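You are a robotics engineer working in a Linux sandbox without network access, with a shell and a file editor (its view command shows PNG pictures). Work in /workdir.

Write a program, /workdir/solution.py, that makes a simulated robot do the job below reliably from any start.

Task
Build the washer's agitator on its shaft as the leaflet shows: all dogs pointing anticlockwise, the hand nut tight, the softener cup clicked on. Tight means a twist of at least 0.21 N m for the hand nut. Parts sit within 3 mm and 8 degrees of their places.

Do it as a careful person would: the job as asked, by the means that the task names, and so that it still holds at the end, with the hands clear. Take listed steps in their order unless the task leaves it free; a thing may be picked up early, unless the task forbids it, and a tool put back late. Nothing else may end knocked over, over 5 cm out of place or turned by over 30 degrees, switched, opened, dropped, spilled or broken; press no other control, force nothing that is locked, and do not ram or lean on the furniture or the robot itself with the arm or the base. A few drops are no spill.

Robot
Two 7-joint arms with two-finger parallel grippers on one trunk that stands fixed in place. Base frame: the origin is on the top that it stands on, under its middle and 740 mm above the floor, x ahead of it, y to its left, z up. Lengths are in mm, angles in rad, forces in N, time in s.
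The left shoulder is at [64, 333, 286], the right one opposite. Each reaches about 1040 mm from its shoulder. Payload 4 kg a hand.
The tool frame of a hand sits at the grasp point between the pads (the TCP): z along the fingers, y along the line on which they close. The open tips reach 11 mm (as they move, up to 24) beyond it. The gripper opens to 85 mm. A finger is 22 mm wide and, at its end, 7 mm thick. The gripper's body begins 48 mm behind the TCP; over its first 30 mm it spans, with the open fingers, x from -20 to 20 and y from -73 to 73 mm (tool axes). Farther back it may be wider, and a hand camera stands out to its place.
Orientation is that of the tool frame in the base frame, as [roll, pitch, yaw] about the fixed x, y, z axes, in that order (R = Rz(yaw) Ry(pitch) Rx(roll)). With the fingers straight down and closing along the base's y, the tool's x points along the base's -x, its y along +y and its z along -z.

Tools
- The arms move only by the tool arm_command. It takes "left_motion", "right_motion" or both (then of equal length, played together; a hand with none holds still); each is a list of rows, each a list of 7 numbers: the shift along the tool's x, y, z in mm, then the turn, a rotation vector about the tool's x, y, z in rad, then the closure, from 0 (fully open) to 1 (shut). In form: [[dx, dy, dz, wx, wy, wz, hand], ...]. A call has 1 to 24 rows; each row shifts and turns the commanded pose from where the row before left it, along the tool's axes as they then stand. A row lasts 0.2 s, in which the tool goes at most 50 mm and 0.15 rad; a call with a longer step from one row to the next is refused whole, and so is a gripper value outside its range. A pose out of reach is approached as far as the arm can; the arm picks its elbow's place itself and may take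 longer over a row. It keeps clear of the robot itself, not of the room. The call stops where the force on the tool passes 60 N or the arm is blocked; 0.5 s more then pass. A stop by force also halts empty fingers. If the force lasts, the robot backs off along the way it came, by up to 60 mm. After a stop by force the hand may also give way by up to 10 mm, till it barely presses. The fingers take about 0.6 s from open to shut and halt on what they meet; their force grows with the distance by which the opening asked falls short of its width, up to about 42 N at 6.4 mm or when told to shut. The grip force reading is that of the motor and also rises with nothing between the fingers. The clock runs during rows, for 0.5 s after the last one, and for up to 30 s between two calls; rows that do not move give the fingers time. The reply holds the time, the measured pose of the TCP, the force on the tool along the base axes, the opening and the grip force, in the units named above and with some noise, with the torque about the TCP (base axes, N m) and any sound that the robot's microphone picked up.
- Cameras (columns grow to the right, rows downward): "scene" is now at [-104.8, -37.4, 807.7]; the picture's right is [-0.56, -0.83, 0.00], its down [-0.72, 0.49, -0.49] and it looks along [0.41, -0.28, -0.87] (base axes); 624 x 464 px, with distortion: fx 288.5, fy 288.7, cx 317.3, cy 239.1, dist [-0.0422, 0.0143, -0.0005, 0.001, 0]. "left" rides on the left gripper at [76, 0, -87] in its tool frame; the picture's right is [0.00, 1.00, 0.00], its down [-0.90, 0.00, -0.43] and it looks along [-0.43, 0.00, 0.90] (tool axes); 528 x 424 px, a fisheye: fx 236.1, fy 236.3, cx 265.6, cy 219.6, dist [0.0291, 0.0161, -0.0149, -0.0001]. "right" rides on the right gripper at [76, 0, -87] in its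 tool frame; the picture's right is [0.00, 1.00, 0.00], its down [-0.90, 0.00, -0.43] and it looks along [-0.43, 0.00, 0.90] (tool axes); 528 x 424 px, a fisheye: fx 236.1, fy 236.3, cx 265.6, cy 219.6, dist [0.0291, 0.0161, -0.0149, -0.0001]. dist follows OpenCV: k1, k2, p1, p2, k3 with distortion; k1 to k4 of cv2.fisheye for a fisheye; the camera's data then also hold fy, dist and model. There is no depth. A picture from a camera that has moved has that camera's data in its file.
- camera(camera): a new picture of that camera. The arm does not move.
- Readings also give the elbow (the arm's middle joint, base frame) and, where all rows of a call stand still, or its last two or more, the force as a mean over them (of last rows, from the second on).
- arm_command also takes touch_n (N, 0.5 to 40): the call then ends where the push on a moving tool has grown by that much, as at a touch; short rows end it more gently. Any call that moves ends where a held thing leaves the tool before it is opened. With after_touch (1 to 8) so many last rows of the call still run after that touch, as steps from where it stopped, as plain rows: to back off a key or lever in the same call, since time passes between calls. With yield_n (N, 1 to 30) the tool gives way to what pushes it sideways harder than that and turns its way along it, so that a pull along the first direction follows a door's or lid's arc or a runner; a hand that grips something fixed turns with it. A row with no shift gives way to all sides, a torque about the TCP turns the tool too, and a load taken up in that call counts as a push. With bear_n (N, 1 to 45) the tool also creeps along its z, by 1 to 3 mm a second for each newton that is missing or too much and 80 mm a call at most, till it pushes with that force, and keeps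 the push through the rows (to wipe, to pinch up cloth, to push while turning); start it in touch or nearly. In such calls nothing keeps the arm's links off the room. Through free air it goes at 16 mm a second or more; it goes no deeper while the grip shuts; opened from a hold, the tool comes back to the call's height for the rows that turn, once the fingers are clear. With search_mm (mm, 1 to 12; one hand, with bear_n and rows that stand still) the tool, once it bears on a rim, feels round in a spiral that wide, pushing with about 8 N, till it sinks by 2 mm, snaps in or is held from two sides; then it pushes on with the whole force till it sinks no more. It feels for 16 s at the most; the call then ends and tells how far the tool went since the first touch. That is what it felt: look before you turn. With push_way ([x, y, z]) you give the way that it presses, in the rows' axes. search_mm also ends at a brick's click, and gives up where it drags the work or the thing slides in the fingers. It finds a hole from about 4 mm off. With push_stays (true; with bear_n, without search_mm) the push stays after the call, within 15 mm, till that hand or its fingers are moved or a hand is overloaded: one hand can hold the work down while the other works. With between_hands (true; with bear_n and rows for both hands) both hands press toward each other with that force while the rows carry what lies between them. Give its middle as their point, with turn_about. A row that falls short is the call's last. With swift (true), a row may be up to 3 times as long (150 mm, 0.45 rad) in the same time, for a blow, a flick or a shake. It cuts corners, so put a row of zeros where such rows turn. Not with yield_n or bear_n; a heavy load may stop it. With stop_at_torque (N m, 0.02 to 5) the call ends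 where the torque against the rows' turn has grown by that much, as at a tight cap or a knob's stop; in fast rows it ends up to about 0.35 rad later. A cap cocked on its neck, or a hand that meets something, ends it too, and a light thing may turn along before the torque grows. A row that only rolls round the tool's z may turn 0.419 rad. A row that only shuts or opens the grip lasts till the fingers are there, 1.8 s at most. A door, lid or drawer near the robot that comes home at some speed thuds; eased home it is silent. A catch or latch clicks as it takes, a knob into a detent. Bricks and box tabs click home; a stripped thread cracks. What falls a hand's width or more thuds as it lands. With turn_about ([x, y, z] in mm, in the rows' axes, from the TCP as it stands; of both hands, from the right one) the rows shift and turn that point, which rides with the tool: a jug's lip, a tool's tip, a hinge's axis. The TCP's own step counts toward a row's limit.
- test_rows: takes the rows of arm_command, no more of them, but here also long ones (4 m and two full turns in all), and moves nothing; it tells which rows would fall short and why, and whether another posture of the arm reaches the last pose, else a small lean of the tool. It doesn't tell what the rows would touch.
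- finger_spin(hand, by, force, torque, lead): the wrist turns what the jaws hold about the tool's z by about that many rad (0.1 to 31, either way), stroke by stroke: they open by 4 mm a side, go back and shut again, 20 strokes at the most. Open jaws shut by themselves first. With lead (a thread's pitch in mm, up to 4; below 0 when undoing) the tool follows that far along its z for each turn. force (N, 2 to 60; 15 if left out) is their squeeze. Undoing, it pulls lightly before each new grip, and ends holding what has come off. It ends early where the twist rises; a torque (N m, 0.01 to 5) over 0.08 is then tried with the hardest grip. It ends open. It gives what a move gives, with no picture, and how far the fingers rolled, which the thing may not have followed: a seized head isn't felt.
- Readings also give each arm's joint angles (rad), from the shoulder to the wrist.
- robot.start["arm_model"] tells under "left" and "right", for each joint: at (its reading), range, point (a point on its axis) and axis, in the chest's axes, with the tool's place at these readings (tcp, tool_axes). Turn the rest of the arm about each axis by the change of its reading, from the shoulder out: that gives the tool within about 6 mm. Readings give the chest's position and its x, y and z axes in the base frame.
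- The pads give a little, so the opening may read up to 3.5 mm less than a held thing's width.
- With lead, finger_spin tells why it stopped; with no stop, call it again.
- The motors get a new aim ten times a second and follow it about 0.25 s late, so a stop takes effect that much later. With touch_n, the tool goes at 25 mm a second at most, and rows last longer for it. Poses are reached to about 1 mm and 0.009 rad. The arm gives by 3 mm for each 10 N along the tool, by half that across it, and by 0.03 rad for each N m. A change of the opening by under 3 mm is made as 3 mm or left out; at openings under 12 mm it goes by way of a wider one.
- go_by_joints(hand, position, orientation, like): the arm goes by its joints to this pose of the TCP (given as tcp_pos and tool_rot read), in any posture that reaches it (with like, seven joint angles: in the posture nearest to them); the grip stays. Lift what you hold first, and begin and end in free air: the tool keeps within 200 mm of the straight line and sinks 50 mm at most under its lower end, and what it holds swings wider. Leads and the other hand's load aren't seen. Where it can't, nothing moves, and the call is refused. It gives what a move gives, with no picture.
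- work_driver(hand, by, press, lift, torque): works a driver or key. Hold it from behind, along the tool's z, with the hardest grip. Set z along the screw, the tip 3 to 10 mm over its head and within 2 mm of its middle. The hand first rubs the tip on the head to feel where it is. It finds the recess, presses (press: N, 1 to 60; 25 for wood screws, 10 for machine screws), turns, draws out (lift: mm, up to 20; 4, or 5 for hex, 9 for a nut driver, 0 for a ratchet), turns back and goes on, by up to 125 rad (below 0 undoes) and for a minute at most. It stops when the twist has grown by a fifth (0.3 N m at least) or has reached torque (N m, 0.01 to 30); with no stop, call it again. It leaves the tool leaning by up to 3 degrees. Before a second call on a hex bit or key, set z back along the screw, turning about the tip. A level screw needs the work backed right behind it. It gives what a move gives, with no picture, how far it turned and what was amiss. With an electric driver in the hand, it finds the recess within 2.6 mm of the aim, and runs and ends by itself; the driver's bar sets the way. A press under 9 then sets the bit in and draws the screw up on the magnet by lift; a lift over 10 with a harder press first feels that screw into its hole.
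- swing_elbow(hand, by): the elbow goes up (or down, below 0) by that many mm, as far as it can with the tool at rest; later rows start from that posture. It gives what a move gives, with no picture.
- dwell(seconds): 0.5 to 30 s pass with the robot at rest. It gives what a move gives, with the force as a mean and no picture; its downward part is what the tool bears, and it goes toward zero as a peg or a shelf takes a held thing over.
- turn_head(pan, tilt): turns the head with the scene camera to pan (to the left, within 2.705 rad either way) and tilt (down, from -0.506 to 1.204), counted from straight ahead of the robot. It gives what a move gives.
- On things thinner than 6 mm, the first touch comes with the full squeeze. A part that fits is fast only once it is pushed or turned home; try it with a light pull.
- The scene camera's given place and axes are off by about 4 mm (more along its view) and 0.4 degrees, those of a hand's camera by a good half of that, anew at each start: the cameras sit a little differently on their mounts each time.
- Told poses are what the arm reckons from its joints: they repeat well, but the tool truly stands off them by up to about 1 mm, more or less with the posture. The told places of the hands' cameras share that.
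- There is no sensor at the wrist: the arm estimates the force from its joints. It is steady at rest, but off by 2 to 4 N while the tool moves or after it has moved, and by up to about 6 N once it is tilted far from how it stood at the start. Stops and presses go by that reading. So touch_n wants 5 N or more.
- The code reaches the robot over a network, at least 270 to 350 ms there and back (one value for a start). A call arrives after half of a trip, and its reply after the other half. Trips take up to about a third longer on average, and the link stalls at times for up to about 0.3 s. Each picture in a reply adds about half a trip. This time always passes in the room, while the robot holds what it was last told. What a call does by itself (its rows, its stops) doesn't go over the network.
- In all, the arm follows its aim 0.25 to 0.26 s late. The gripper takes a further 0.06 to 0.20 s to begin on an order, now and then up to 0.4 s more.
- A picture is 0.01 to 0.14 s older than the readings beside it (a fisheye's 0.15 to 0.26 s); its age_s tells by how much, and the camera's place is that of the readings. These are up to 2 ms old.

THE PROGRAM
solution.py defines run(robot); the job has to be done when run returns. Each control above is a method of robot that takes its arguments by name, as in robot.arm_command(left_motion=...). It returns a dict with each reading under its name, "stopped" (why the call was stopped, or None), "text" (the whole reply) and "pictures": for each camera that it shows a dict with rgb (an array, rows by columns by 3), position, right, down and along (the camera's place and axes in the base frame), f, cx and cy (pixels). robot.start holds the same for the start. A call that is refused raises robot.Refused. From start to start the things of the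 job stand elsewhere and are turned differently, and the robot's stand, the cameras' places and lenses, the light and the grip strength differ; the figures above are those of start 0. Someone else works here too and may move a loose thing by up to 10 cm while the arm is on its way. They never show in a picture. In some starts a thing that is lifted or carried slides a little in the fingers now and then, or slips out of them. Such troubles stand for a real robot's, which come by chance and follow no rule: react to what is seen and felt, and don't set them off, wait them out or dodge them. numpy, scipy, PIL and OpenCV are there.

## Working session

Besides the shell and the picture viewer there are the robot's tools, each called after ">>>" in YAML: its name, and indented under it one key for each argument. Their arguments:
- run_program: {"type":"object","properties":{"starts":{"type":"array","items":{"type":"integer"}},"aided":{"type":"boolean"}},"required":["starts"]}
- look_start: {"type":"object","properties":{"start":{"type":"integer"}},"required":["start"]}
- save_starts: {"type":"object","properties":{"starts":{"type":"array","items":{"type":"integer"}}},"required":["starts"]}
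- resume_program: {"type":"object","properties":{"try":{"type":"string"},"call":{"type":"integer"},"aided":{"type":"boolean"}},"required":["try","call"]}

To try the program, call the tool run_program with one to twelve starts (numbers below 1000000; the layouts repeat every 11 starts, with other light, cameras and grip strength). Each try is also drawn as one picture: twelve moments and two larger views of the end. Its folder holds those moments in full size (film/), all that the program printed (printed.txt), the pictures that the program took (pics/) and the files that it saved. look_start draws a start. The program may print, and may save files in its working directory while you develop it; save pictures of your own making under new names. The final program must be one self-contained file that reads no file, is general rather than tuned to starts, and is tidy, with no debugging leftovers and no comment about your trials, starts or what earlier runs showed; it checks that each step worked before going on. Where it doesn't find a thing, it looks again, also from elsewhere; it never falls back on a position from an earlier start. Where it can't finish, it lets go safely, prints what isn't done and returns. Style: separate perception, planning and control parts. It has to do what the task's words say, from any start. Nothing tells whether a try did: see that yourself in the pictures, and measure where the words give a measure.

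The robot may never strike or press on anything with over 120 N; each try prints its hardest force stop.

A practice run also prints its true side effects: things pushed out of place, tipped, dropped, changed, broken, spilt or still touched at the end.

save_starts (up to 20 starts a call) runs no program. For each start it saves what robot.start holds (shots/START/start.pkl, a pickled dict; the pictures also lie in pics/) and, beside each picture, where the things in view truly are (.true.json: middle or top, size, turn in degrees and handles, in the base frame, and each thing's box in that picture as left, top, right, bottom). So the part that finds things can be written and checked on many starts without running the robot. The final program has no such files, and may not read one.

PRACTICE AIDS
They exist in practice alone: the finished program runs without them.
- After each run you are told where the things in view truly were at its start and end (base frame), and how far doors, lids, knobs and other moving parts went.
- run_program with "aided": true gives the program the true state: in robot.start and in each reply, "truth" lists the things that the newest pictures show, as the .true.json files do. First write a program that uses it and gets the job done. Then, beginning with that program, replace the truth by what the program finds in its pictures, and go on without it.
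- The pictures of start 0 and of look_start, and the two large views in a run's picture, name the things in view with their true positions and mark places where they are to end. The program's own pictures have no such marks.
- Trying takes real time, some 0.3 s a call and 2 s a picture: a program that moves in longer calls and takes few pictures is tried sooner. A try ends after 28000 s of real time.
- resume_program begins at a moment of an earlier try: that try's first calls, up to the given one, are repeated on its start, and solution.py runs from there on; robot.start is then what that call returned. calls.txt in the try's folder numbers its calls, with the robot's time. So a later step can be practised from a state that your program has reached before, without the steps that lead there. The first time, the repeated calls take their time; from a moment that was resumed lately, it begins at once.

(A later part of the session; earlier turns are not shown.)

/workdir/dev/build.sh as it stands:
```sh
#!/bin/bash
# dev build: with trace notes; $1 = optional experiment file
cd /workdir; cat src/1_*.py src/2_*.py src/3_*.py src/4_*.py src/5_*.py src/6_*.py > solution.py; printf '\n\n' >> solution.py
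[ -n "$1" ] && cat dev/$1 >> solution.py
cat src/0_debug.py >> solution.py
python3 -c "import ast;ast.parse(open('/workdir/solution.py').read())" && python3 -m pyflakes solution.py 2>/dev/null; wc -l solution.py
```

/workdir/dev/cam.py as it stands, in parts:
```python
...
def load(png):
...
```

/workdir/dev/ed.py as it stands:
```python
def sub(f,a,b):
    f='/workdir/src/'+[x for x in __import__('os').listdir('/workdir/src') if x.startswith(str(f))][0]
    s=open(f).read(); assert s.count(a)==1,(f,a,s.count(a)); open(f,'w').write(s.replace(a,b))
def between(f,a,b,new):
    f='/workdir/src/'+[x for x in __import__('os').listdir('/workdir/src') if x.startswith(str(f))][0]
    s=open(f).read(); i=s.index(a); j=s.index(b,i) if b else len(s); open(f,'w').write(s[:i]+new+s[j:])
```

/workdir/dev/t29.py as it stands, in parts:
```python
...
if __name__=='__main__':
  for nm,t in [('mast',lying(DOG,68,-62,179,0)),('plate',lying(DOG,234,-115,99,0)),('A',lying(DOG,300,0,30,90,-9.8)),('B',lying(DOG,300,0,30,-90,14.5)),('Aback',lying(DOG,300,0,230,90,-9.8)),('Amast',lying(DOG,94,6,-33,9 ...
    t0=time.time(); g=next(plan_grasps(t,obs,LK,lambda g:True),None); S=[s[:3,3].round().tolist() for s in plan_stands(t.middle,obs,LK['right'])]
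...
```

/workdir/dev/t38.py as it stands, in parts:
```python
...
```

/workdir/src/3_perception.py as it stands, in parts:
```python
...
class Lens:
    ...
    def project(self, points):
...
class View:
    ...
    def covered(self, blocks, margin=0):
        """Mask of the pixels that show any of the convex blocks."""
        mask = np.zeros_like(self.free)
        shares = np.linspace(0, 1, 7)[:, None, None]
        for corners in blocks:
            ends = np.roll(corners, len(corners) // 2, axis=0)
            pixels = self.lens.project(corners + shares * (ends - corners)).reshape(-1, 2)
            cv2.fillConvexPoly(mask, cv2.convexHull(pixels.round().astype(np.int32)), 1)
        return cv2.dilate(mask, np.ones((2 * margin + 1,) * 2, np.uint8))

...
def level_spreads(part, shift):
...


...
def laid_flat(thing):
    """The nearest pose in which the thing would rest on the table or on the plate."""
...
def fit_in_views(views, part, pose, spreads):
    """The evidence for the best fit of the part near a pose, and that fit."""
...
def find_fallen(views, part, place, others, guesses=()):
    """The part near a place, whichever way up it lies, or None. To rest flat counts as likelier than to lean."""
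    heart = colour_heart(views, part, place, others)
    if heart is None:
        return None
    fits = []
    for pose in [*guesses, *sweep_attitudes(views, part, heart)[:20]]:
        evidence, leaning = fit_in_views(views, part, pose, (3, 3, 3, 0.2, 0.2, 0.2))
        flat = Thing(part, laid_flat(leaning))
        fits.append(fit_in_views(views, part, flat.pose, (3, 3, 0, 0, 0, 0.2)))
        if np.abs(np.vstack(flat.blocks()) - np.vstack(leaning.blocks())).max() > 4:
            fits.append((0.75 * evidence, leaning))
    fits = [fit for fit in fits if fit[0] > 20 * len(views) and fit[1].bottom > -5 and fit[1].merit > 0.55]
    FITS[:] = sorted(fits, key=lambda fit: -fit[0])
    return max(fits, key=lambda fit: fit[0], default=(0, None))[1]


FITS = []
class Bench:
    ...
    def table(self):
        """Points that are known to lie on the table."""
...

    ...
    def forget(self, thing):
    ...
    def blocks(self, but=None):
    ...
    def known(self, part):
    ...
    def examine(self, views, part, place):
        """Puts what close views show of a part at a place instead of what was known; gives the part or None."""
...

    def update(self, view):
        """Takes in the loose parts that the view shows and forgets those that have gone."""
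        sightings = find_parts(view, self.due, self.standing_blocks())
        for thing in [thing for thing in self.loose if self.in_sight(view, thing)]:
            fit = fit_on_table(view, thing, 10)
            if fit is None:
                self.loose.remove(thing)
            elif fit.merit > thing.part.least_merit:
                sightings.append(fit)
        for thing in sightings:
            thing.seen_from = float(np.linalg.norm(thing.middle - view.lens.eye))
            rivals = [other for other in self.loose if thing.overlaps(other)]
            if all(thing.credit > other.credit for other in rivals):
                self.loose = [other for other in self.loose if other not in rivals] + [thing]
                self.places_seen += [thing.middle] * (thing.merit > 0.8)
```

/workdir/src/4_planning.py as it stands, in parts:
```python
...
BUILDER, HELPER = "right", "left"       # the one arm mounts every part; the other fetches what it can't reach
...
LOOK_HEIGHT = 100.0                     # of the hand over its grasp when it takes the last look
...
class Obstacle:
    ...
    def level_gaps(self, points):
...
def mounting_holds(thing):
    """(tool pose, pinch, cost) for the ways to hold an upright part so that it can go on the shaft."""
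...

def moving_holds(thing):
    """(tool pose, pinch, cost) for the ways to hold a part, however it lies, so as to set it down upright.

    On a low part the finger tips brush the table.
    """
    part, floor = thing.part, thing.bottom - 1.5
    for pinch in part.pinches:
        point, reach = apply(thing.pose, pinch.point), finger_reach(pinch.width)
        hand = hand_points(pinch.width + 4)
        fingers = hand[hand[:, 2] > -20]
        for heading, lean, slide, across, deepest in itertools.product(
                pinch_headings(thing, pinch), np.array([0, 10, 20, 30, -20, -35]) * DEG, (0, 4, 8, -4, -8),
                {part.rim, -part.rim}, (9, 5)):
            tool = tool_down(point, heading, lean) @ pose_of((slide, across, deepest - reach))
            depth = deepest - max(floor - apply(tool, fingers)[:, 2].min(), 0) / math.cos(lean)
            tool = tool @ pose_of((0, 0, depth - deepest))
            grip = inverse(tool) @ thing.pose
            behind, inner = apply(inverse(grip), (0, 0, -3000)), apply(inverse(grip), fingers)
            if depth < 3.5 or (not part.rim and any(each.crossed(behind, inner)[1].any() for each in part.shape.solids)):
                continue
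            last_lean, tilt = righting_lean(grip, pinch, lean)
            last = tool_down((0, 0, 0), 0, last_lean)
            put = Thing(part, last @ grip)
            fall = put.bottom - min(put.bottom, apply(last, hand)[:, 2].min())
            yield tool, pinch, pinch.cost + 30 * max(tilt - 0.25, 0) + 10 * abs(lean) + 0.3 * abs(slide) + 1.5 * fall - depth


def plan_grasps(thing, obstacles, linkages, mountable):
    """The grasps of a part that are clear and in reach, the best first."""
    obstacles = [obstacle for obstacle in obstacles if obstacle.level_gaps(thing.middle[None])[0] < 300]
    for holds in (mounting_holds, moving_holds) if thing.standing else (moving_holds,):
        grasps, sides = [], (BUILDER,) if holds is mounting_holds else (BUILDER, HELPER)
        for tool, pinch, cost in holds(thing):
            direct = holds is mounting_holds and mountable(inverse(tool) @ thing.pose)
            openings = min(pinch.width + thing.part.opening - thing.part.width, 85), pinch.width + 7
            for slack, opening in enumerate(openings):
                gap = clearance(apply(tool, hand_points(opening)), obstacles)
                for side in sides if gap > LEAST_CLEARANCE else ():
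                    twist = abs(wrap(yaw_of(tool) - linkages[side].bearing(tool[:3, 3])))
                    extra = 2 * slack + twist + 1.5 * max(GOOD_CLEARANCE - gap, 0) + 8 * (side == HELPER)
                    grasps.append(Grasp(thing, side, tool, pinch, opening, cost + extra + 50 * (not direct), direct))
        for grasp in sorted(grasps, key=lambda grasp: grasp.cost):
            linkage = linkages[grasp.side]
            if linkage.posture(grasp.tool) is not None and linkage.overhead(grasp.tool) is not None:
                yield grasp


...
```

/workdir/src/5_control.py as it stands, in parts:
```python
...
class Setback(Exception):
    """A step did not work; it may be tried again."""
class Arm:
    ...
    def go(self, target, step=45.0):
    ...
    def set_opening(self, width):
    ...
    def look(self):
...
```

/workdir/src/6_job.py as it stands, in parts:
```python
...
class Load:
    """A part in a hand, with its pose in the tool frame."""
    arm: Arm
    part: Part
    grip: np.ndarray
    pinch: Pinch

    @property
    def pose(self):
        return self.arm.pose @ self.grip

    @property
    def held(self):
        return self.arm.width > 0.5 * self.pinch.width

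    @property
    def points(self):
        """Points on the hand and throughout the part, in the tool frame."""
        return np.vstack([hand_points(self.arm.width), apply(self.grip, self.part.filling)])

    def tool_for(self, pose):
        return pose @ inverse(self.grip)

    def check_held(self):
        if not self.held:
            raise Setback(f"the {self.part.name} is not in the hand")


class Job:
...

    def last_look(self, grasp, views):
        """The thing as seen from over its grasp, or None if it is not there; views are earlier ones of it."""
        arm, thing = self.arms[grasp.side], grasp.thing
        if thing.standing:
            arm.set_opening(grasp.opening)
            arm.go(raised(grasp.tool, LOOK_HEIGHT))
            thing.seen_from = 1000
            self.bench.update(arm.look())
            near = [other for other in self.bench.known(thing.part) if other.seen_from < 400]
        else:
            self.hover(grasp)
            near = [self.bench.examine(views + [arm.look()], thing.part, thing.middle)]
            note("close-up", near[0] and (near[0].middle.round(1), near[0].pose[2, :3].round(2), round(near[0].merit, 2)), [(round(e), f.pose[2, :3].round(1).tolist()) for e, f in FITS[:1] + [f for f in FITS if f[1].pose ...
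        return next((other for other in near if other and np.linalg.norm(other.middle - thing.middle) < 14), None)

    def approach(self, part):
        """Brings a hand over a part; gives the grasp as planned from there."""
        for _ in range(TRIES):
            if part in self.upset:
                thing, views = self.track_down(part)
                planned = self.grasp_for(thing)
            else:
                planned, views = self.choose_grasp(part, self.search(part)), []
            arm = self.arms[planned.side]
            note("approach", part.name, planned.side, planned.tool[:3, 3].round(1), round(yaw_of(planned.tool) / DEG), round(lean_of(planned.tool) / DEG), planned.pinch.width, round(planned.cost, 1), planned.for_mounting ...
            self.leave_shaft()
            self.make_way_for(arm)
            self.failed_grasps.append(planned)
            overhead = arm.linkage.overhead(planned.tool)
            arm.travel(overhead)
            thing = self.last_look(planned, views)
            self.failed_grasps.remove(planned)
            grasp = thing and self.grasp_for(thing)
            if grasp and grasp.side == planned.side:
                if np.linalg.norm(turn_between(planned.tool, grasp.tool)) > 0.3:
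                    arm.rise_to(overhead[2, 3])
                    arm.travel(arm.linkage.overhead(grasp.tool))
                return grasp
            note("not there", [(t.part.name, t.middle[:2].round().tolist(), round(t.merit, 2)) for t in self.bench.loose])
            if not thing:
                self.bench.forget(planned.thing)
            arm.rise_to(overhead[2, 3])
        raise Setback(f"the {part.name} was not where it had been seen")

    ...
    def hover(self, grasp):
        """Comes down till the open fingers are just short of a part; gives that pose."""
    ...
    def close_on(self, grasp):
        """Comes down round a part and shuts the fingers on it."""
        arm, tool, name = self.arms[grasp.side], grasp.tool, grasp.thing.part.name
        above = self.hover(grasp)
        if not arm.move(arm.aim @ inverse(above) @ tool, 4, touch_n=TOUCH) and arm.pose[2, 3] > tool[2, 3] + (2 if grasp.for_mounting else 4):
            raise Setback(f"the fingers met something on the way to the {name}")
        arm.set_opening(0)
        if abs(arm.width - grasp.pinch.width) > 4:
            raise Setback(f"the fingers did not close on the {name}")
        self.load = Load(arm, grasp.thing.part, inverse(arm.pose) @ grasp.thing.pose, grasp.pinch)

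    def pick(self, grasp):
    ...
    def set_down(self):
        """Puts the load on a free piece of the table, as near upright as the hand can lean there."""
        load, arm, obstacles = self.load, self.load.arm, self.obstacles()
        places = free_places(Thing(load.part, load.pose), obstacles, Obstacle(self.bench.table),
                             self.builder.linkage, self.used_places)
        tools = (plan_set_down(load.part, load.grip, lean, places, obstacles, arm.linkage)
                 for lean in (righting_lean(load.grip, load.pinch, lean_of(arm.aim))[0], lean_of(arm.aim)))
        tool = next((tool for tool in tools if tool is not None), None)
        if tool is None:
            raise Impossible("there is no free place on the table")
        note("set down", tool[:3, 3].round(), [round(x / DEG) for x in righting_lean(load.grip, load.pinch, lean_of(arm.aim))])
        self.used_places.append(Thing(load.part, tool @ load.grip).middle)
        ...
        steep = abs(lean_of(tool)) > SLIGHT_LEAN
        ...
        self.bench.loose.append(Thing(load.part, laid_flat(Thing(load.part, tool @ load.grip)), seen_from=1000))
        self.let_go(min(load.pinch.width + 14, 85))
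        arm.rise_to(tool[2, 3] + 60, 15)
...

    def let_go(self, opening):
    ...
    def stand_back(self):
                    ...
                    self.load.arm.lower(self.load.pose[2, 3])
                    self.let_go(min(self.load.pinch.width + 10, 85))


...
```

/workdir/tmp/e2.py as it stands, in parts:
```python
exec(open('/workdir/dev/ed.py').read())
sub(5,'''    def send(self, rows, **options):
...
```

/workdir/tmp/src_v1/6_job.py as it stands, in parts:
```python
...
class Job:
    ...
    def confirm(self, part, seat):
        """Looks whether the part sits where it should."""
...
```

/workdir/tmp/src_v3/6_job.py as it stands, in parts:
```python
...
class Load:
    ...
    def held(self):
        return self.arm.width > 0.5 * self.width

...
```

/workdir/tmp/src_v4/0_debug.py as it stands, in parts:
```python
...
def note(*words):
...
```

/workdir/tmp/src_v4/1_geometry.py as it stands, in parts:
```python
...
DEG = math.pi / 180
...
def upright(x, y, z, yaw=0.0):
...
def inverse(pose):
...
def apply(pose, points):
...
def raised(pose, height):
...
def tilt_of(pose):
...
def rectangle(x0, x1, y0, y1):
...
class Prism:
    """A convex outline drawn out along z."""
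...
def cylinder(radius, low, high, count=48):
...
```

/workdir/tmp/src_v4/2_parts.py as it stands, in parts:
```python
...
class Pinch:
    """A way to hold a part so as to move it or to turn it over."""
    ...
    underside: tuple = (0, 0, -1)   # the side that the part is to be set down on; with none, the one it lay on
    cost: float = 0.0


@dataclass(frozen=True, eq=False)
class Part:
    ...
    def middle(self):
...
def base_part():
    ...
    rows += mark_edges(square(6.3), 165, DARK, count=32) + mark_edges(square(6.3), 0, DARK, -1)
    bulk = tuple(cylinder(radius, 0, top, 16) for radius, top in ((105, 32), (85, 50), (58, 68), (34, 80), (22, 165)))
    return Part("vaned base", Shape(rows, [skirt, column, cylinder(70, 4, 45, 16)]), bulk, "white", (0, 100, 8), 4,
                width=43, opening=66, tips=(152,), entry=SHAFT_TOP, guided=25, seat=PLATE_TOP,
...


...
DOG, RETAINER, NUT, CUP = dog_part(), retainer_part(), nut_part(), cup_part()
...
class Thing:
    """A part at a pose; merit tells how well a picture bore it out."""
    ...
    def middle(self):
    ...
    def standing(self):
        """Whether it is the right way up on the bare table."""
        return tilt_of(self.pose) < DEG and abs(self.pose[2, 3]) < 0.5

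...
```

View /workdir/tmp/a.png

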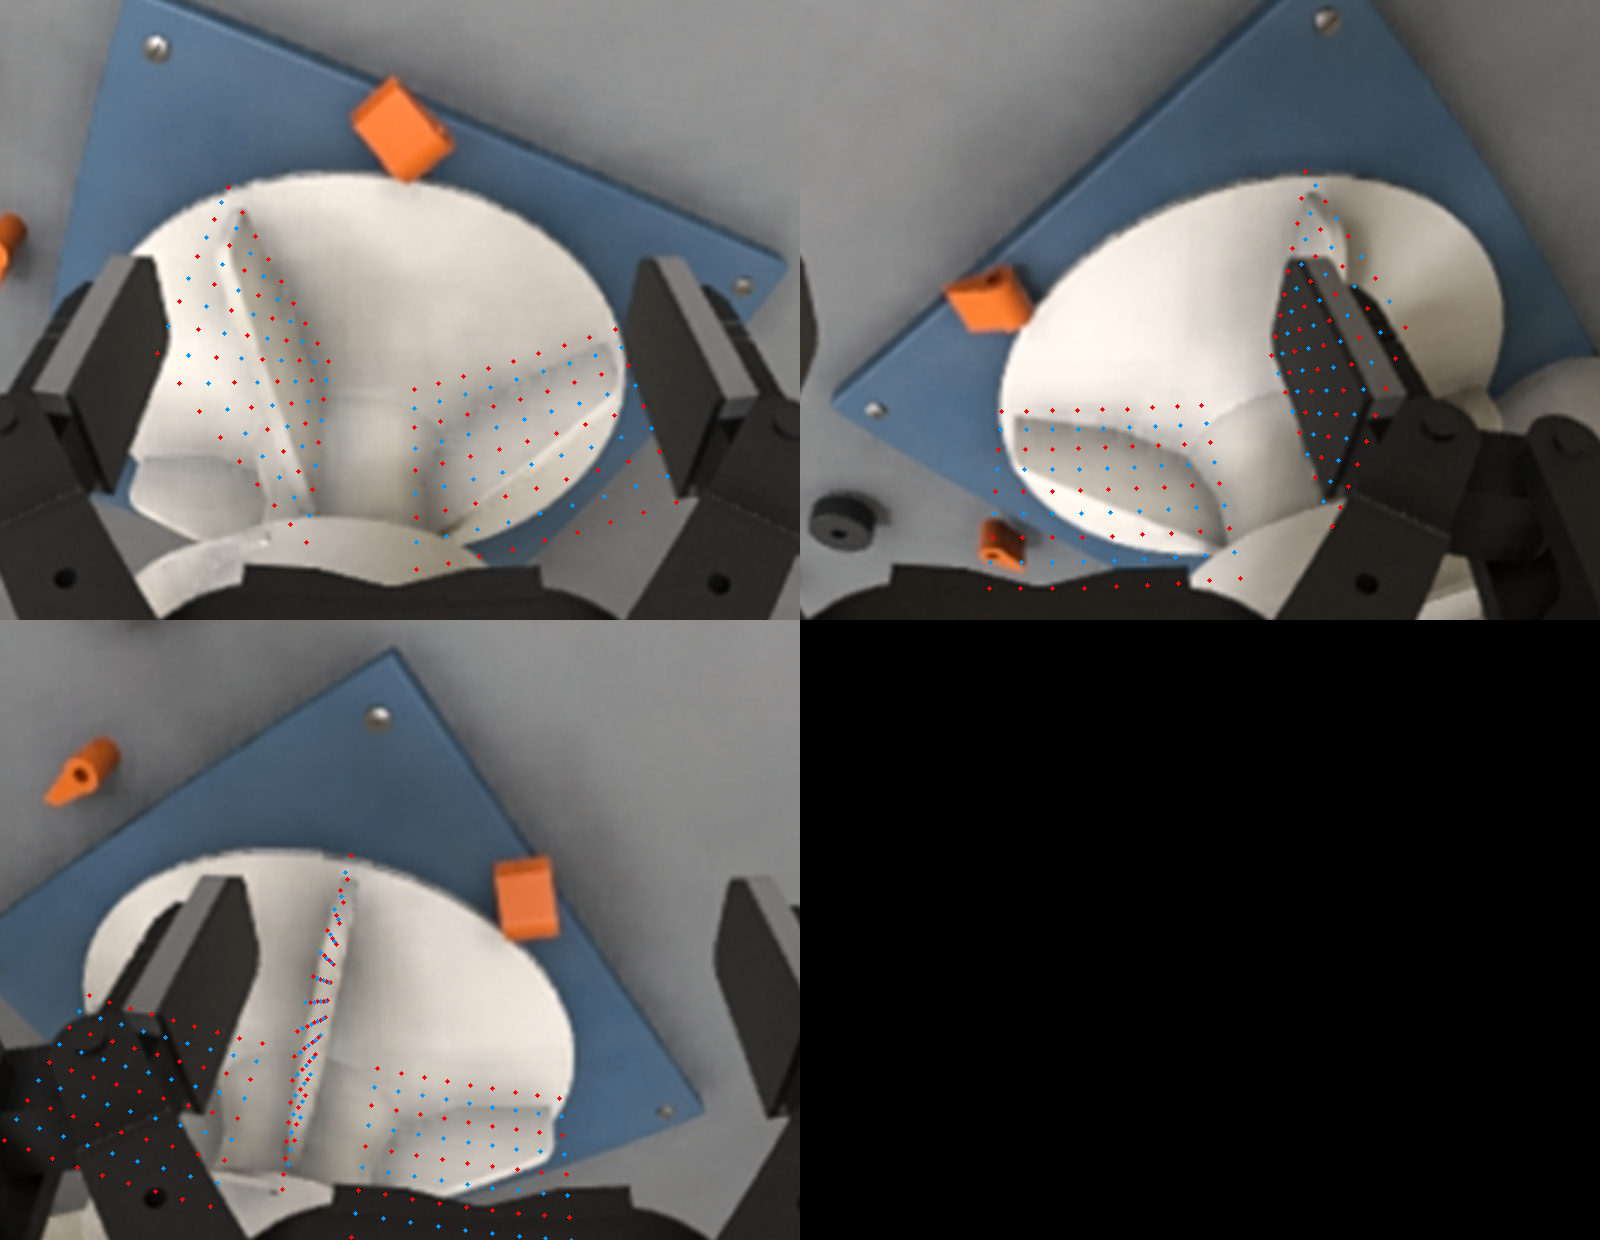

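```bash
cd /workdir; cat > tmp/e3.py <<'E'
exec(open('/workdir/dev/ed.py').read())
# finer base
sub(2,'''    bulk = tuple(cylinder(radius, 0, top, 16) for radius, top in ((105, 32), (85, 50), (58, 68), (34, 80), (22, 165)))
''','''    bulk = tuple(cylinder(radius, 0, top, 16) for radius, top in ((105, 6), (76, 12), (52, 25), (35, 80), (22, 165)))
    diagonals = np.array([[[1, 1], [-1, 1]], [[1, -1], [1, 1]]]) / math.sqrt(2)
    bulk += tuple(Prism(rectangle(-reach, reach, -4, 4) @ turn, 0, top)
                  for reach, top in ((101, 45), (78, 60), (55, 72)) for turn in diagonals)
''')
sub(2,'''    cost: float = 0.0
''','''    cost: float = 0.0
    give: float = 4.0               # by how much the pads may end up closer than the width
''')
# mask
sub(3,'''        shares = np.linspace(0, 1, 7)[:, None, None]
        for corners in blocks:
            ends = np.roll(corners, len(corners) // 2, axis=0)
            pixels = self.lens.project(corners + shares * (ends - corners)).reshape(-1, 2)
            cv2.fillConvexPoly(mask, cv2.convexHull(pixels.round().astype(np.int32)), 1)
''','''        shares = np.linspace(0, 1, 13)[:, None, None]
        for corners in blocks:
            points = (corners + shares * (np.roll(corners, len(corners) // 2, axis=0) - corners)).reshape(-1, 3)
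            points = points[(points - self.lens.eye) @ self.lens.pose[:3, 2] > 0]
            if len(points):
                cv2.fillConvexPoly(mask, cv2.convexHull(self.lens.project(points).round().astype(np.int32)), 1)
''')
sub(3,'''        fits.append(fit_in_views(views, part, flat.pose, (3, 3, 0, 0, 0, 0.2)))
        if np.abs(np.vstack(flat.blocks()) - np.vstack(leaning.blocks())).max() > 4:
            fits.append((0.75 * evidence, leaning))
    fits = [fit for fit in fits if fit[0] > 20 * len(views) and fit[1].bottom > -5 and fit[1].merit > 0.55]
''','''        if leaning.bottom > -2.5 and np.abs(np.vstack(flat.blocks()) - np.vstack(leaning.blocks())).max() > 4:
            fits.append((0.75 * evidence, leaning))
        evidence, flat = fit_in_views(views, part, flat.pose, (3, 3, 0.3, 0, 0, 0.2))
        fits.append((evidence, Thing(part, laid_flat(flat), flat.merit)))
    fits = [fit for fit in fits if fit[0] > 20 * len(views) and fit[1].merit > 0.55]
''')
sub(4,'''def moving_holds(thing):
    """(tool pose, pinch, cost) for the ways to hold a part, however it lies, so as to set it down upright.

    On a low part the finger tips brush the table.
    """
    part, floor = thing.part, thing.bottom - 1.5
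    for pinch in part.pinches:
''','''def rough_pinches(thing):
    """Pinches across a small part in any level direction; it may swivel as the pads close."""
    to_part = inverse(thing.pose)
    for line in map(direction, np.arange(0, 180, 15) * DEG):
        extent = (np.vstack(thing.blocks()) - thing.middle) @ line
        point, width = thing.middle + line * (extent.min() + extent.max()) / 2, round(np.ptp(extent))
        if width < 70:
            yield Pinch(apply(to_part, point), width, to_part[:3, :3] @ line, underside=None, cost=60, give=0.6 * width)


def moving_holds(thing, pinches):
    """(tool pose, pinch, cost) for the ways to hold a part, however it lies, so as to set it down upright.

    On a low part the finger tips brush the table.
    """
    part, floor = thing.part, thing.bottom - 1.5
    for pinch in pinches:
''')
between(4,'def plan_grasps(','''            openings = min(''','''def plan_grasps(thing, obstacles, linkages, mountable):
    """The grasps of a part that are clear and in reach, the best first."""
    obstacles = [obstacle for obstacle in obstacles
                 if obstacle.level_gaps(thing.middle[None])[0] < 300 and obstacle.top > thing.bottom + 1]
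    kinds = [(False, moving_holds(thing, pinches)) for pinches in (thing.part.pinches, rough_pinches(thing))]
    for for_mounting, holds in [(True, mounting_holds(thing))] * thing.standing + kinds:
        grasps, sides = [], (BUILDER,) if for_mounting else (BUILDER, HELPER)
        for tool, pinch, cost in holds:
            direct = for_mounting and mountable(inverse(tool) @ thing.pose)
''')
sub(2,'''        return tilt_of(self.pose) < DEG and abs(self.pose[2, 3]) < 0.5''','''        return bool(tilt_of(self.pose) < DEG and abs(self.pose[2, 3]) < 0.5)''')
sub(6,'''        if abs(arm.width - grasp.pinch.width) > 4:
            raise Setback(f"the fingers did not close on the {name}")
        self.load = Load(arm, grasp.thing.part, inverse(arm.pose) @ grasp.thing.pose, grasp.pinch)
''','''        if not -grasp.pinch.give < arm.width - grasp.pinch.width < 4:
            raise Setback(f"the fingers did not close on the {name}")
        self.load = Load(arm, grasp.thing.part, inverse(arm.pose) @ grasp.thing.pose, grasp.pinch, arm.width)
''')
sub(6,'''    pinch: Pinch

    @property
    def pose(self):''','''    pinch: Pinch
    width: float

    @property
    def pose(self):''')
sub(6,'return self.arm.width > 0.5 * self.pinch.width','return self.arm.width > 0.5 * self.width')
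sub(6,'self.let_go(min(load.pinch.width + 14, 85))','self.let_go(load.width + 14)')
sub(6,'self.let_go(min(self.load.pinch.width + 10, 85))','self.let_go(self.load.width + 10)')
sub(6,'''            self.hover(grasp)
            near = [self.bench.examine(views + [arm.look()], thing.part, thing.middle)]
''','''            self.hover(grasp)
            view = arm.look()
            near = [self.bench.examine(views + [view], thing.part, thing.middle) if grasp.side == BUILDER else None]
            if not near[0]:
                near = [self.bench.confirm(view, thing)]
''')
sub(3,'''    def update(self, view):''','''    def confirm(self, view, thing):
        """Takes a fallen part as one close view shows it, lying the same way up as before; gives it or None."""
        self.forget(thing)
        fit = fit_in_views([view], thing.part, thing.pose, (3, 3, 0, 0, 0, 0.2))[1]
        if fit.merit < 0.5:
            return None
        self.loose.append(fit)
        return fit

    def update(self, view):''')
E
python3 tmp/e3.py; dev/build.sh; cd dev; sed -i "s/('Bedge'/('rim',lying(DOG,316.7,-216.8,-112,90,-9.8,12)),('rim2',lying(DOG,316.7,-250,0,90,-9.8,12)),('skirt',lying(DOG,290,-250,30,90,-9.8,17)),('foot',lying(DOG,25,-208,118,0)),('Bedge'/" t29.py; python3 t29.py | cut -c1-230; python3 t38.py; cat t33.py | head -30
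```

```text
2031 solution.py
mast left hd -91 lean 20 z 25.2 w 13 25 (0, 0, -1) cost 61.8 pinch [-8.   0.  20.1] last 20 0 place [237. -41.  25.] 1.7 0.0 3 h 100.0
plate right hd 9 lean 0 z 38.0 w 13 25 (0, 0, -1) cost 13.9 pinch [-0.  0. 29.] last 0 0 place [227. -34.  38.] 0.1 0.0 3 h 100.0
A right hd -60 lean 30 z 25.0 w 18 30 (-0.97, 0.25, 0) cost 101.9 pinch [ 4.  -0.  19.6] last -67 59 place [289.  -9.  20.] 0.5 0.0 3 h 140.0
B right hd -150 lean 10 z 23.7 w 27.5 39.5 (0, 0, -1) cost 50.7 pinch [-4.   0.  18.9] last -67 13 place [285.  -7.  21.] 1.3 0.0 3 h 100.0
Aback right hd 140 lean 30 z 25.0 w 18 30 (-0.97, 0.25, 0) cost 101.4 pinch [ 4.  -0.  19.6] last -67 59 place [289.  -9.  20.] 0.5 0.0 3 h 140.0
Amast right hd 0 lean 20 z 24.1 w 32 44 None cost 116.1 pinch [-0.   0.  19.9] last 20 0 place [227.   6.  24.] 6.7 0.0 3 h 100.0
Aplate right hd 140 lean 30 z 37.0 w 18 25 (-0.97, 0.25, 0) cost 105.0 pinch [ 4.  -0.  19.6] last -67 59 place [271. -43.  20.] 0.4 0.0 3 h 100.0
rim right hd 15 lean 0 z 36.0 w 31 43 None cost 106.4 pinch [-4.  -0.  18.7] last 0 0 place [248. -36.  24.] 5.4 0.0 3 h 100.0
rim2 right hd 0 lean 0 z 36.3 w 27 39 None cost 107.7 pinch [-8.  0. 19.] last 0 0 place [247. -33.  24.] 5.4 0.0 3 h 100.0
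skirt right hd 0 lean 20 z 41.1 w 32 44 None cost 116.6 pinch [-0.  -0.  19.9] last 20 0 place [247. -34.  24.] 5.3 0.0 3 h 100.0
foot left hd 110 lean 0 z 23.9 w 27.5 39.5 (0, 0, -1) cost 52.9 pinch [-4.   0.  14.9] last 0 0 place [235. -41.  24.] 2.4 0.0 3 h 100.0
Bedge right hd 0 lean 0 z 22.1 w 27.5 39.5 (-0.97, 0.25, 0) cost 72.6 pinch [-8.   0.  16.4] last 0 0 place [267. -33.  22.] 1.3 0.0 3 h 100.0
ud right hd -142 lean 10 z 23.7 w 27.5 39.5 (-0.97, 0.25, 0) cost 74.3 pinch [-4.   0.  15.6] last -67 13 place [281.  -5.  18.] 1.5 0.0 3 h 100.0
nutside right hd 10 lean 0 z 31.4 w 17 32 None cost 67.5 pinch [-4.   0.  15.4] last 0 0 place [269. -36.  31.] 1.3 0.0 3 h 100.0
nutmast left hd -90 lean 10 z 24.9 w 31 46 (0, 0, -1) cost 50.8 pinch [ 0.   0.  14.7] last 10 0 place [233. -40.  25.] 4.8 0.0 3 h 100.0
nutud right hd 0 lean 20 z 24.2 w 31 46 (0, 0, -1) cost 90.3 pinch [-0.  -0.  18.8] last -67 93 place [285. -43.  24.] 3.0 0.0 3 h 100.0
retud right hd 60 lean 30 z 19.2 w 75.5 85 (0, 0, -1) cost 82.4 pinch [-0.  -0.   5.7] last -67 83 place [261.  -4.  41.] 3.9 0.0 3 h 140.0
camud None [[361.0, 23.0, 120.0], [327.0, 26.0, 120.0], [370.0, -11.0, 120.0]]
cupside right hd 100 lean 10 z 64.3 w 36 52 (0, 0, -1) cost 44.8 pinch [-4.   0.  14.2] last -67 13 place [252.  -2. 106.] 0.1 0.0 3 h 220.0
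base right hd 100 lean 30 z 42.8 w 43 66 (0, 0, -1) cost 49.4 pinch [ 0.   0.  13.3] last -67 19 place [243.  47. 181.] 0.3 0.0 3 h 260.0
aug right hd 90 lean 0 z 100.4 w 4.5 20.0 (0, 0, -1) cost 0.0 pinch [  0.  -44.7  16.4] last 0 0 place [289.  42. 100.] 0.1 0.0 3 h 140.0
[ 68.3 -64.9   9. ] 179.4 0.7125
[ 68.4 -64.6   9. ] -179.8 0.7125
[  24.6 -207.7    9. ] 114.9 0.7
[  25.6 -208.5    9. ] 119.3 0.9875
from t26 import *
def att(t):
    R=t.pose[:3,:3]; u=R[2]  # world up in the part frame
    return 'up' if u[2]>.8 else 'down' if u[2]<-.8 else ('side' if t.part is not DOG else 'A' if u[0]<-.7 else 'B' if u[0]>.7 else '?')
if __name__=='__main__':
  ims=[]
  for run,part,q,c,vs in fallen(sys.argv[1:]):
    t0=time.time(); t=find_fallen(vs,part,c,[])
    if t is None: print(run,part.name,None); continue
    alt=[(att(f),round(e)) for e,f in FITS if np.linalg.norm(turn_between(f.pose,t.pose))>.8 and (part.symmetry or f.pose[:3,2]@t.pose[:3,2]<.7)][:2]
    print(run,part.name,q and (q['centre'],q['tilt']),'->',t.middle.round(1),att(t),t.pose[2,:3].round(2),'bottom',round(t.bottom,1),'merit',round(t.merit,2),'ev',round(FITS[0][0]),alt,round(time.time()-t0,1))
    ims+=([draw(v,[(part.shape,t.pose)],200) for v in vs]+[np.zeros((200,200,3),np.uint8)]*3)[:3]
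  save('../tmp/a.png',grid(ims,9))
```

View /workdir/tmp/a.png

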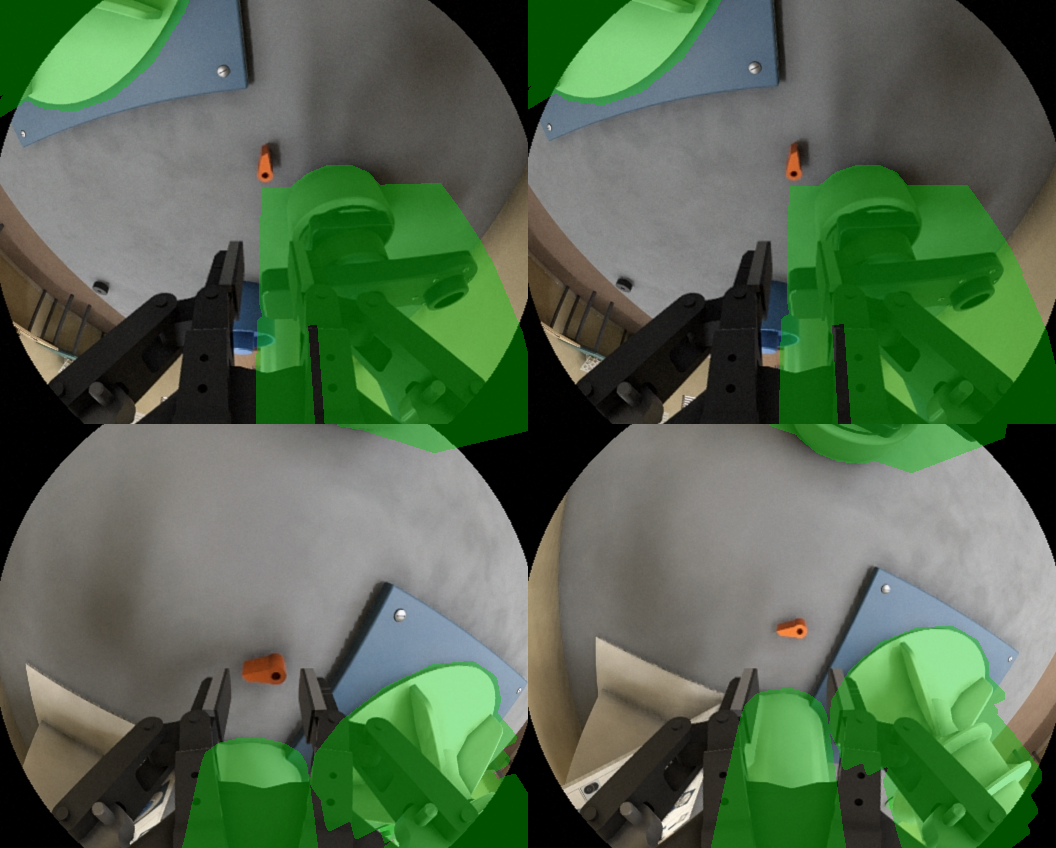

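```bash
cd /workdir; cat > tmp/e4.py <<'E'
exec(open('/workdir/dev/ed.py').read())
between(6,'    def last_look(','    def approach(','''    def last_look(self, grasp, views):
        """The thing as seen from over its grasp, or None if it is not there; views are earlier ones of it."""
        arm, thing = self.arms[grasp.side], grasp.thing
        if thing.standing:
            arm.set_opening(grasp.opening)
            arm.go(raised(grasp.tool, LOOK_HEIGHT))
            view, thing.seen_from = arm.look(), 1000
            self.bench.update(view)
            found = [other for other in self.bench.known(thing.part) if other.seen_from < 400]
        else:
            self.hover(grasp)
            view = arm.look()
            found = [self.bench.examine(views + [view], thing.part, thing.middle)] if grasp.side == BUILDER else []
            note("close-up", [f and (f.middle.round(1), f.pose[2, :3].round(2), round(f.merit, 2)) for f in found], [(round(e), f.pose[2, :3].round(1).tolist()) for e, f in FITS[:1] + [f for f in FITS if f[1].pose[2, 0] * FITS[0][1].pose[2, 0] < -0.5][:1]])
        near = (other for other in found if other and np.linalg.norm(other.middle - thing.middle) < 14)
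        return next(near, None) or self.bench.confirm(view, thing)

''')
sub(6,'''            if not thing:
                self.bench.forget(planned.thing)
''','')
between(3,'    def confirm(','    def update(','''    def confirm(self, view, thing):
        """Takes a part as one close view shows it, near where it was and the same way up; gives it or None."""
        self.forget(thing)
        fit = fit_in_views([view], thing.part, thing.pose, level_spreads(DOG, 3))[1]
        note("confirmed?", fit.middle.round(1), round(fit.merit, 2))
        if fit.merit < thing.part.least_merit:
            return None
        self.loose.append(fit)
        return fit

'''.replace('level_spreads(DOG, 3)','(3, 3, 0, 0, 0, 0.2)'))
E
python3 tmp/e4.py; dev/build.sh; cd dev; python3 t33.py 2>&1 | cut -c1-200 | tail -20; cat t26.py | head -30
```

```text
2029 solution.py
Traceback (most recent call last):
  File "/workdir/dev/t33.py", line 13, in <module>
    save('../tmp/a.png',grid(ims,9))
                        ~~~~^^^^^^^
  File "/workdir/dev/lib.py", line 7, in grid
    return np.vstack([np.hstack(ims[i:i+cols]) for i in range(0,len(ims),cols)])
           ~~~~~~~~~^^^^^^^^^^^^^^^^^^^^^^^^^^^^^^^^^^^^^^^^^^^^^^^^^^^^^^^^^^^^
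ValueError: need at least one array to concatenate
from lib import *
import re
def fallen(runs):
    for run in runs:
        G={}
        for l,L in events(run,'FALLEN'):
            nm,c=re.match(r'FALLEN (.*) (\[.*\])',l).groups(); G.setdefault((nm,c),[]).append(L)
        for (nm,c),Ls in G.items():
            part=[p for p in LEAFLET_ORDER if p.name==nm][0]; c=np.array(eval(c))
            q=[q for L in Ls for q in L['truth'] if np.linalg.norm(np.array(q['centre'])-c)<6]
            yield run,part,(q[0] if q else None),c,[lookview(run,L) for L in Ls]
def crop(v,c,r,size=200):
    p=v.lens.project(np.array([c]))[0]; half=max(12,np.abs(v.lens.project(c+r*np.r_[np.eye(3),-np.eye(3)])-p).max()*1.3); k=size/2/half
    return cv2.warpAffine(np.clip(v.rgb,0,255).astype(np.uint8),np.array([[k,0,size/2-k*p[0]],[0,k,size/2-k*p[1]]]),(size,size),flags=cv2.INTER_CUBIC)
if __name__=='__main__':
    ims=[]
    for run,part,q,c,vs in fallen(sys.argv[1:]):
        print(run,part.name,q and (q['centre'],q['yaw'],q['tilt'],q['foot_top_z'])); ims+=[crop(v,c,max(part.radius,part.height/2)*1.1) for v in vs]
    save('../tmp/a.png',grid(ims,6))
```

>>> run_program:
  starts: [46,52,54]

```text
start 46: the program ran to its end; ended at 978 s after 440 calls; force stops 0; side effects: none; picture: runs/037_start46/film.png
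truly, at the start (base frame, mm): vaned base middle [196.0, -531.0, 83.0], turned -179.0 degrees; thrust ring middle [377.0, -250.0, 4.0], turned 72.0 degrees; spiral auger middle [242.0, 17.0, 47.0], turned 91.0 degrees; drive cam middle [407.0, -9.0, 12.0], turned 87.0 degrees; agitator dog middle [390.0, -125.0, 9.0], turned -91.0 degrees; agitator dog middle [317.0, -77.0, 9.0], turned 88.0 degrees; agitator dog middle [25.0, -208.0, 9.0], turned 118.0 degrees; agitator dog middle [358.0, 93.0, 9.0], turned 139.0 degrees; dog retainer middle [367.0, -479.0, 8.0], turned -154.0 degrees; hand nut middle [410.0, -346.0, 9.0], turned -134.0 degrees; softener cup middle [140.0, 195.0, 48.0], turned 142.0 degrees
truly, at the end (base frame, mm): vaned base middle [200.0, -250.0, 95.0], turned -89.0 degrees; spiral auger middle [201.0, -249.0, 144.0], turned 61.0 degrees; drive cam middle [199.0, -250.0, 189.0], turned 90.0 degrees; agitator dog middle [207.0, -282.0, 192.0], turned -95.0 degrees; agitator dog middle [168.0, -257.0, 192.0], turned -177.0 degrees; agitator dog middle [231.0, -242.0, 192.0], turned -1.0 degrees; agitator dog middle [192.0, -219.0, 192.0], turned 92.0 degrees; dog retainer middle [200.0, -250.0, 209.0], turned -95.0 degrees; softener cup middle [201.0, -249.0, 232.0], turned 97.0 degrees
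The agitator is built.
calls 440

start 52: the program ran to its end; ended at 1186 s after 550 calls; force stops 0; side effects: none; picture: runs/037_start52/film.png
truly, at the start (base frame, mm): vaned base middle [206.0, -544.0, 83.0], turned 99.0 degrees; thrust ring middle [394.0, -278.0, 4.0], turned 162.0 degrees; spiral auger middle [193.0, -77.0, 47.0], turned -73.0 degrees; drive cam middle [357.0, -29.0, 12.0], turned 16.0 degrees; agitator dog middle [396.0, -152.0, 9.0], turned -62.0 degrees; agitator dog middle [334.0, 75.0, 9.0], turned -130.0 degrees; agitator dog middle [311.0, 136.0, 9.0], turned -63.0 degrees; agitator dog middle [68.0, -62.0, 9.0], turned 179.0 degrees; dog retainer middle [395.0, -461.0, 8.0], turned -153.0 degrees; hand nut middle [402.0, 168.0, 9.0], turned 115.0 degrees; softener cup middle [122.0, 194.0, 48.0], turned 62.0 degrees
truly, at the end (base frame, mm): vaned base middle [200.0, -250.0, 95.0], turned -179.0 degrees; spiral auger middle [200.0, -250.0, 144.0], turned -116.0 degrees; agitator dog middle [169.0, -258.0, 192.0], turned 180.0 degrees; hand nut middle [200.0, -250.0, 226.0], turned 54.0 degrees; softener cup middle [200.0, -250.0, 232.0], turned 25.0 degrees
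Trying again: the fingers did not close on the vaned base.
Trying again: the dog is not seen in its seat.
Trying again: the part slipped out of the fingers.
The agitator is built.
calls 550

start 54: the program ran to its end; ended at 908 s after 406 calls; force stops 0; side effects: none; picture: runs/037_start54/film.png
truly, at the start (base frame, mm): vaned base middle [188.0, -579.0, 83.0], turned 164.0 degrees; thrust ring middle [395.0, -275.0, 4.0], turned 166.0 degrees; spiral auger middle [140.0, -3.0, 47.0], turned 89.0 degrees; drive cam middle [363.0, -62.0, 12.0], turned 166.0 degrees; agitator dog middle [359.0, 147.0, 9.0], turned 24.0 degrees; agitator dog middle [261.0, 37.0, 9.0], turned 40.0 degrees; agitator dog middle [282.0, 158.0, 9.0], turned 56.0 degrees; agitator dog middle [206.0, -101.0, 9.0], turned 94.0 degrees; dog retainer middle [403.0, -519.0, 8.0], turned -129.0 degrees; hand nut middle [272.0, -56.0, 9.0], turned -70.0 degrees; softener cup middle [121.0, 194.0, 48.0], turned 163.0 degrees
truly, at the end (base frame, mm): vaned base middle [200.0, -250.0, 95.0], turned -90.0 degrees; thrust ring middle [201.0, -250.0, 93.0], turned -179.0 degrees; spiral auger middle [200.0, -250.0, 144.0], turned 45.0 degrees; drive cam middle [201.0, -251.0, 189.0], turned 180.0 degrees; agitator dog middle [208.0, -282.0, 192.0], turned -89.0 degrees; agitator dog middle [232.0, -244.0, 192.0], turned 2.0 degrees; agitator dog middle [169.0, -258.0, 192.0], turned -180.0 degrees; agitator dog middle [194.0, -219.0, 192.0], turned 91.0 degrees; dog retainer middle [200.0, -251.0, 209.0], turned -69.0 degrees; hand nut middle [200.0, -250.0, 226.0], turned -117.0 degrees; softener cup middle [200.0, -250.0, 232.0], turned 130.0 degrees
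Trying again: the part slipped out of the fingers.
The agitator is built.
calls 406
```

```bash
cd /workdir; cp -r src tmp/src_v5; for r in 036_start47 036_start51 037_start46 037_start52 037_start54; do echo "== $r"; grep '^confirm dog\|^dog check\|^recheck (\|^take\|SETB' runs/$r/trace.txt | cut -c1-150; done
```

```text
== 036_start47
recheck (array([0.4, 0. , 6.4]), array([ 0., -0.,  0.]))
confirm dog [-0.8  0.1  0.1] -3.1 1.0
confirm dog [ 0.1 -0.4 -0.7] 0.4 1.0
confirm dog [ 0.5  0.2 -0.9] 0.8 0.98
confirm dog [ 0.2  0.4 -0. ] -0.1 1.0
dog check (array([-0.4,  0.4,  3.1]), -3.3, 0.97) -90
dog check (array([-0.1,  0.2, -0.3]), 0.6, 1.0) 90
dog check (array([-0.3,  0.1,  0.4]), 1.3, 1.0) -180
dog check (array([-0.3,  0. ,  1.2]), -0.1, 1.0) 0
SETBACK the part slipped out of the fingers
dog check (array([-0.6, -0.2,  0.2]), -2.9, 1.0) -90
dog check (array([-0.4,  0.2, -0.6]), 0.7, 1.0) 90
dog check (array([-0.7,  0.2, -0.5]), 1.6, 1.0) -180
dog check (array([-0.3, -0. ,  0.1]), 0.4, 1.0) 0
recheck (array([0.3, 0.1, 3.3]), array([ 0.,  0., -0.]))
== 036_start51
recheck (array([ 0.5, -0.1,  3.6]), array([-0. ,  0. , -2.5]))
SETBACK the part slipped out of the fingers
SETBACK the part slipped out of the fingers
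confirm dog [ 0.2  0.1 -0.4] 0.8 1.0
confirm dog [-0.5  1.1  0.4] 9.1 0.74
SETBACK the dog is not seen in its seat
confirm dog [-0.   0.6 -0. ] 13.6 1.0
take again dog [ 0.  0. -0.] 13.6
confirm dog [ 0.7  0.5 -0.9] 0.2 1.0
confirm dog [ 0.1 -0.1 -0.2] 1.9 1.0
recheck (array([ 0. ,  0.1, -0.8]), array([-0. , -0. , 10.7]))
confirm dog [-0.5  0.4 -0.3] 4.5 1.0
dog check (array([-0.2, -0.1, -0.5]), 2.0, 1.0) -90
dog check (array([-0.3, -0.6, -0.3]), 0.6, 1.0) 0
dog check (array([-0.7, -0.3, -0.6]), 1.2, 1.0) -180
dog check (array([-0.3,  0.4, -0.5]), 3.9, 1.0) 90
== 037_start46
confirm dog [-0.  -0.6 -0.2] 1.5 0.97
confirm dog [ 0.  -0.5  0.7] -2.9 1.0
confirm dog [-0.3 -0.6  0.2] 2.7 1.0
confirm dog [-1.1 -0.7 -0.1] -0.3 0.98
dog check (array([-0.6,  0.9,  0.1]), 2.5, 1.0) 90
dog check (array([-0.5,  0.3,  0.1]), -4.3, 0.89) -90
dog check (array([-0.9,  0.5,  0.2]), 3.1, 0.97) -180
dog check (array([-0.1,  0.6,  0.9]), -0.3, 1.0) 0
== 037_start52
SETBACK the fingers did not close on the vaned base
recheck (array([ 0. , -0.1,  3.4]), array([-0.,  0.,  0.]))
confirm dog [ 0.3  0.2 -0.6] 0.6 1.0
confirm dog [ 0.1 -0.2 -0.4] -0.3 1.0
confirm dog [-0.6 -1.  -0.1] 15.4 1.0
SETBACK the dog is not seen in its seat
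confirm dog [-0.1 -0.6  0.1] 15.9 1.0
take again dog [0.  0.  0.1] 15.9
confirm dog [1.2 0.1 1.7] 1.5 1.0
confirm dog [ 0.1 -0.2  0.1] 0.5 1.0
dog check (array([ 0.2, -0.5, -0.1]), 3.8, 1.0) -90
dog check (array([ 0.7, -0.4, -0.2]), 1.5, 1.0) 0
dog check (array([ 0.6, -0.2, -0.4]), 1.7, 1.0) 90
dog check (array([-0.2, -0.6, -0.5]), 0.3, 1.0) -180
SETBACK the part slipped out of the fingers
== 037_start54
recheck (array([0.3, 0.2, 4.9]), array([-0. ,  0. ,  1.4]))
SETBACK the part slipped out of the fingers
take again drive cam [-1.  -0.6 18.7] 20.9
confirm dog [-0.1  0.2  0.5] 2.3 0.97
confirm dog [ 0.2  0.6 -0.8] 1.0 1.0
confirm dog [0.7 0.1 0.8] 0.4 1.0
confirm dog [ 0.3 -0.5 -1.1] 1.6 1.0
dog check (array([ 0.4, -1. , -0.3]), 1.3, 1.0) -90
dog check (array([ 0.8, -1. , -0.4]), 2.1, 1.0) 0
dog check (array([ 0.1, -0.6, -0.5]), 1.1, 1.0) -180
dog check (array([ 0.8,  0.1, -0.8]), 1.4, 1.0) 90
```

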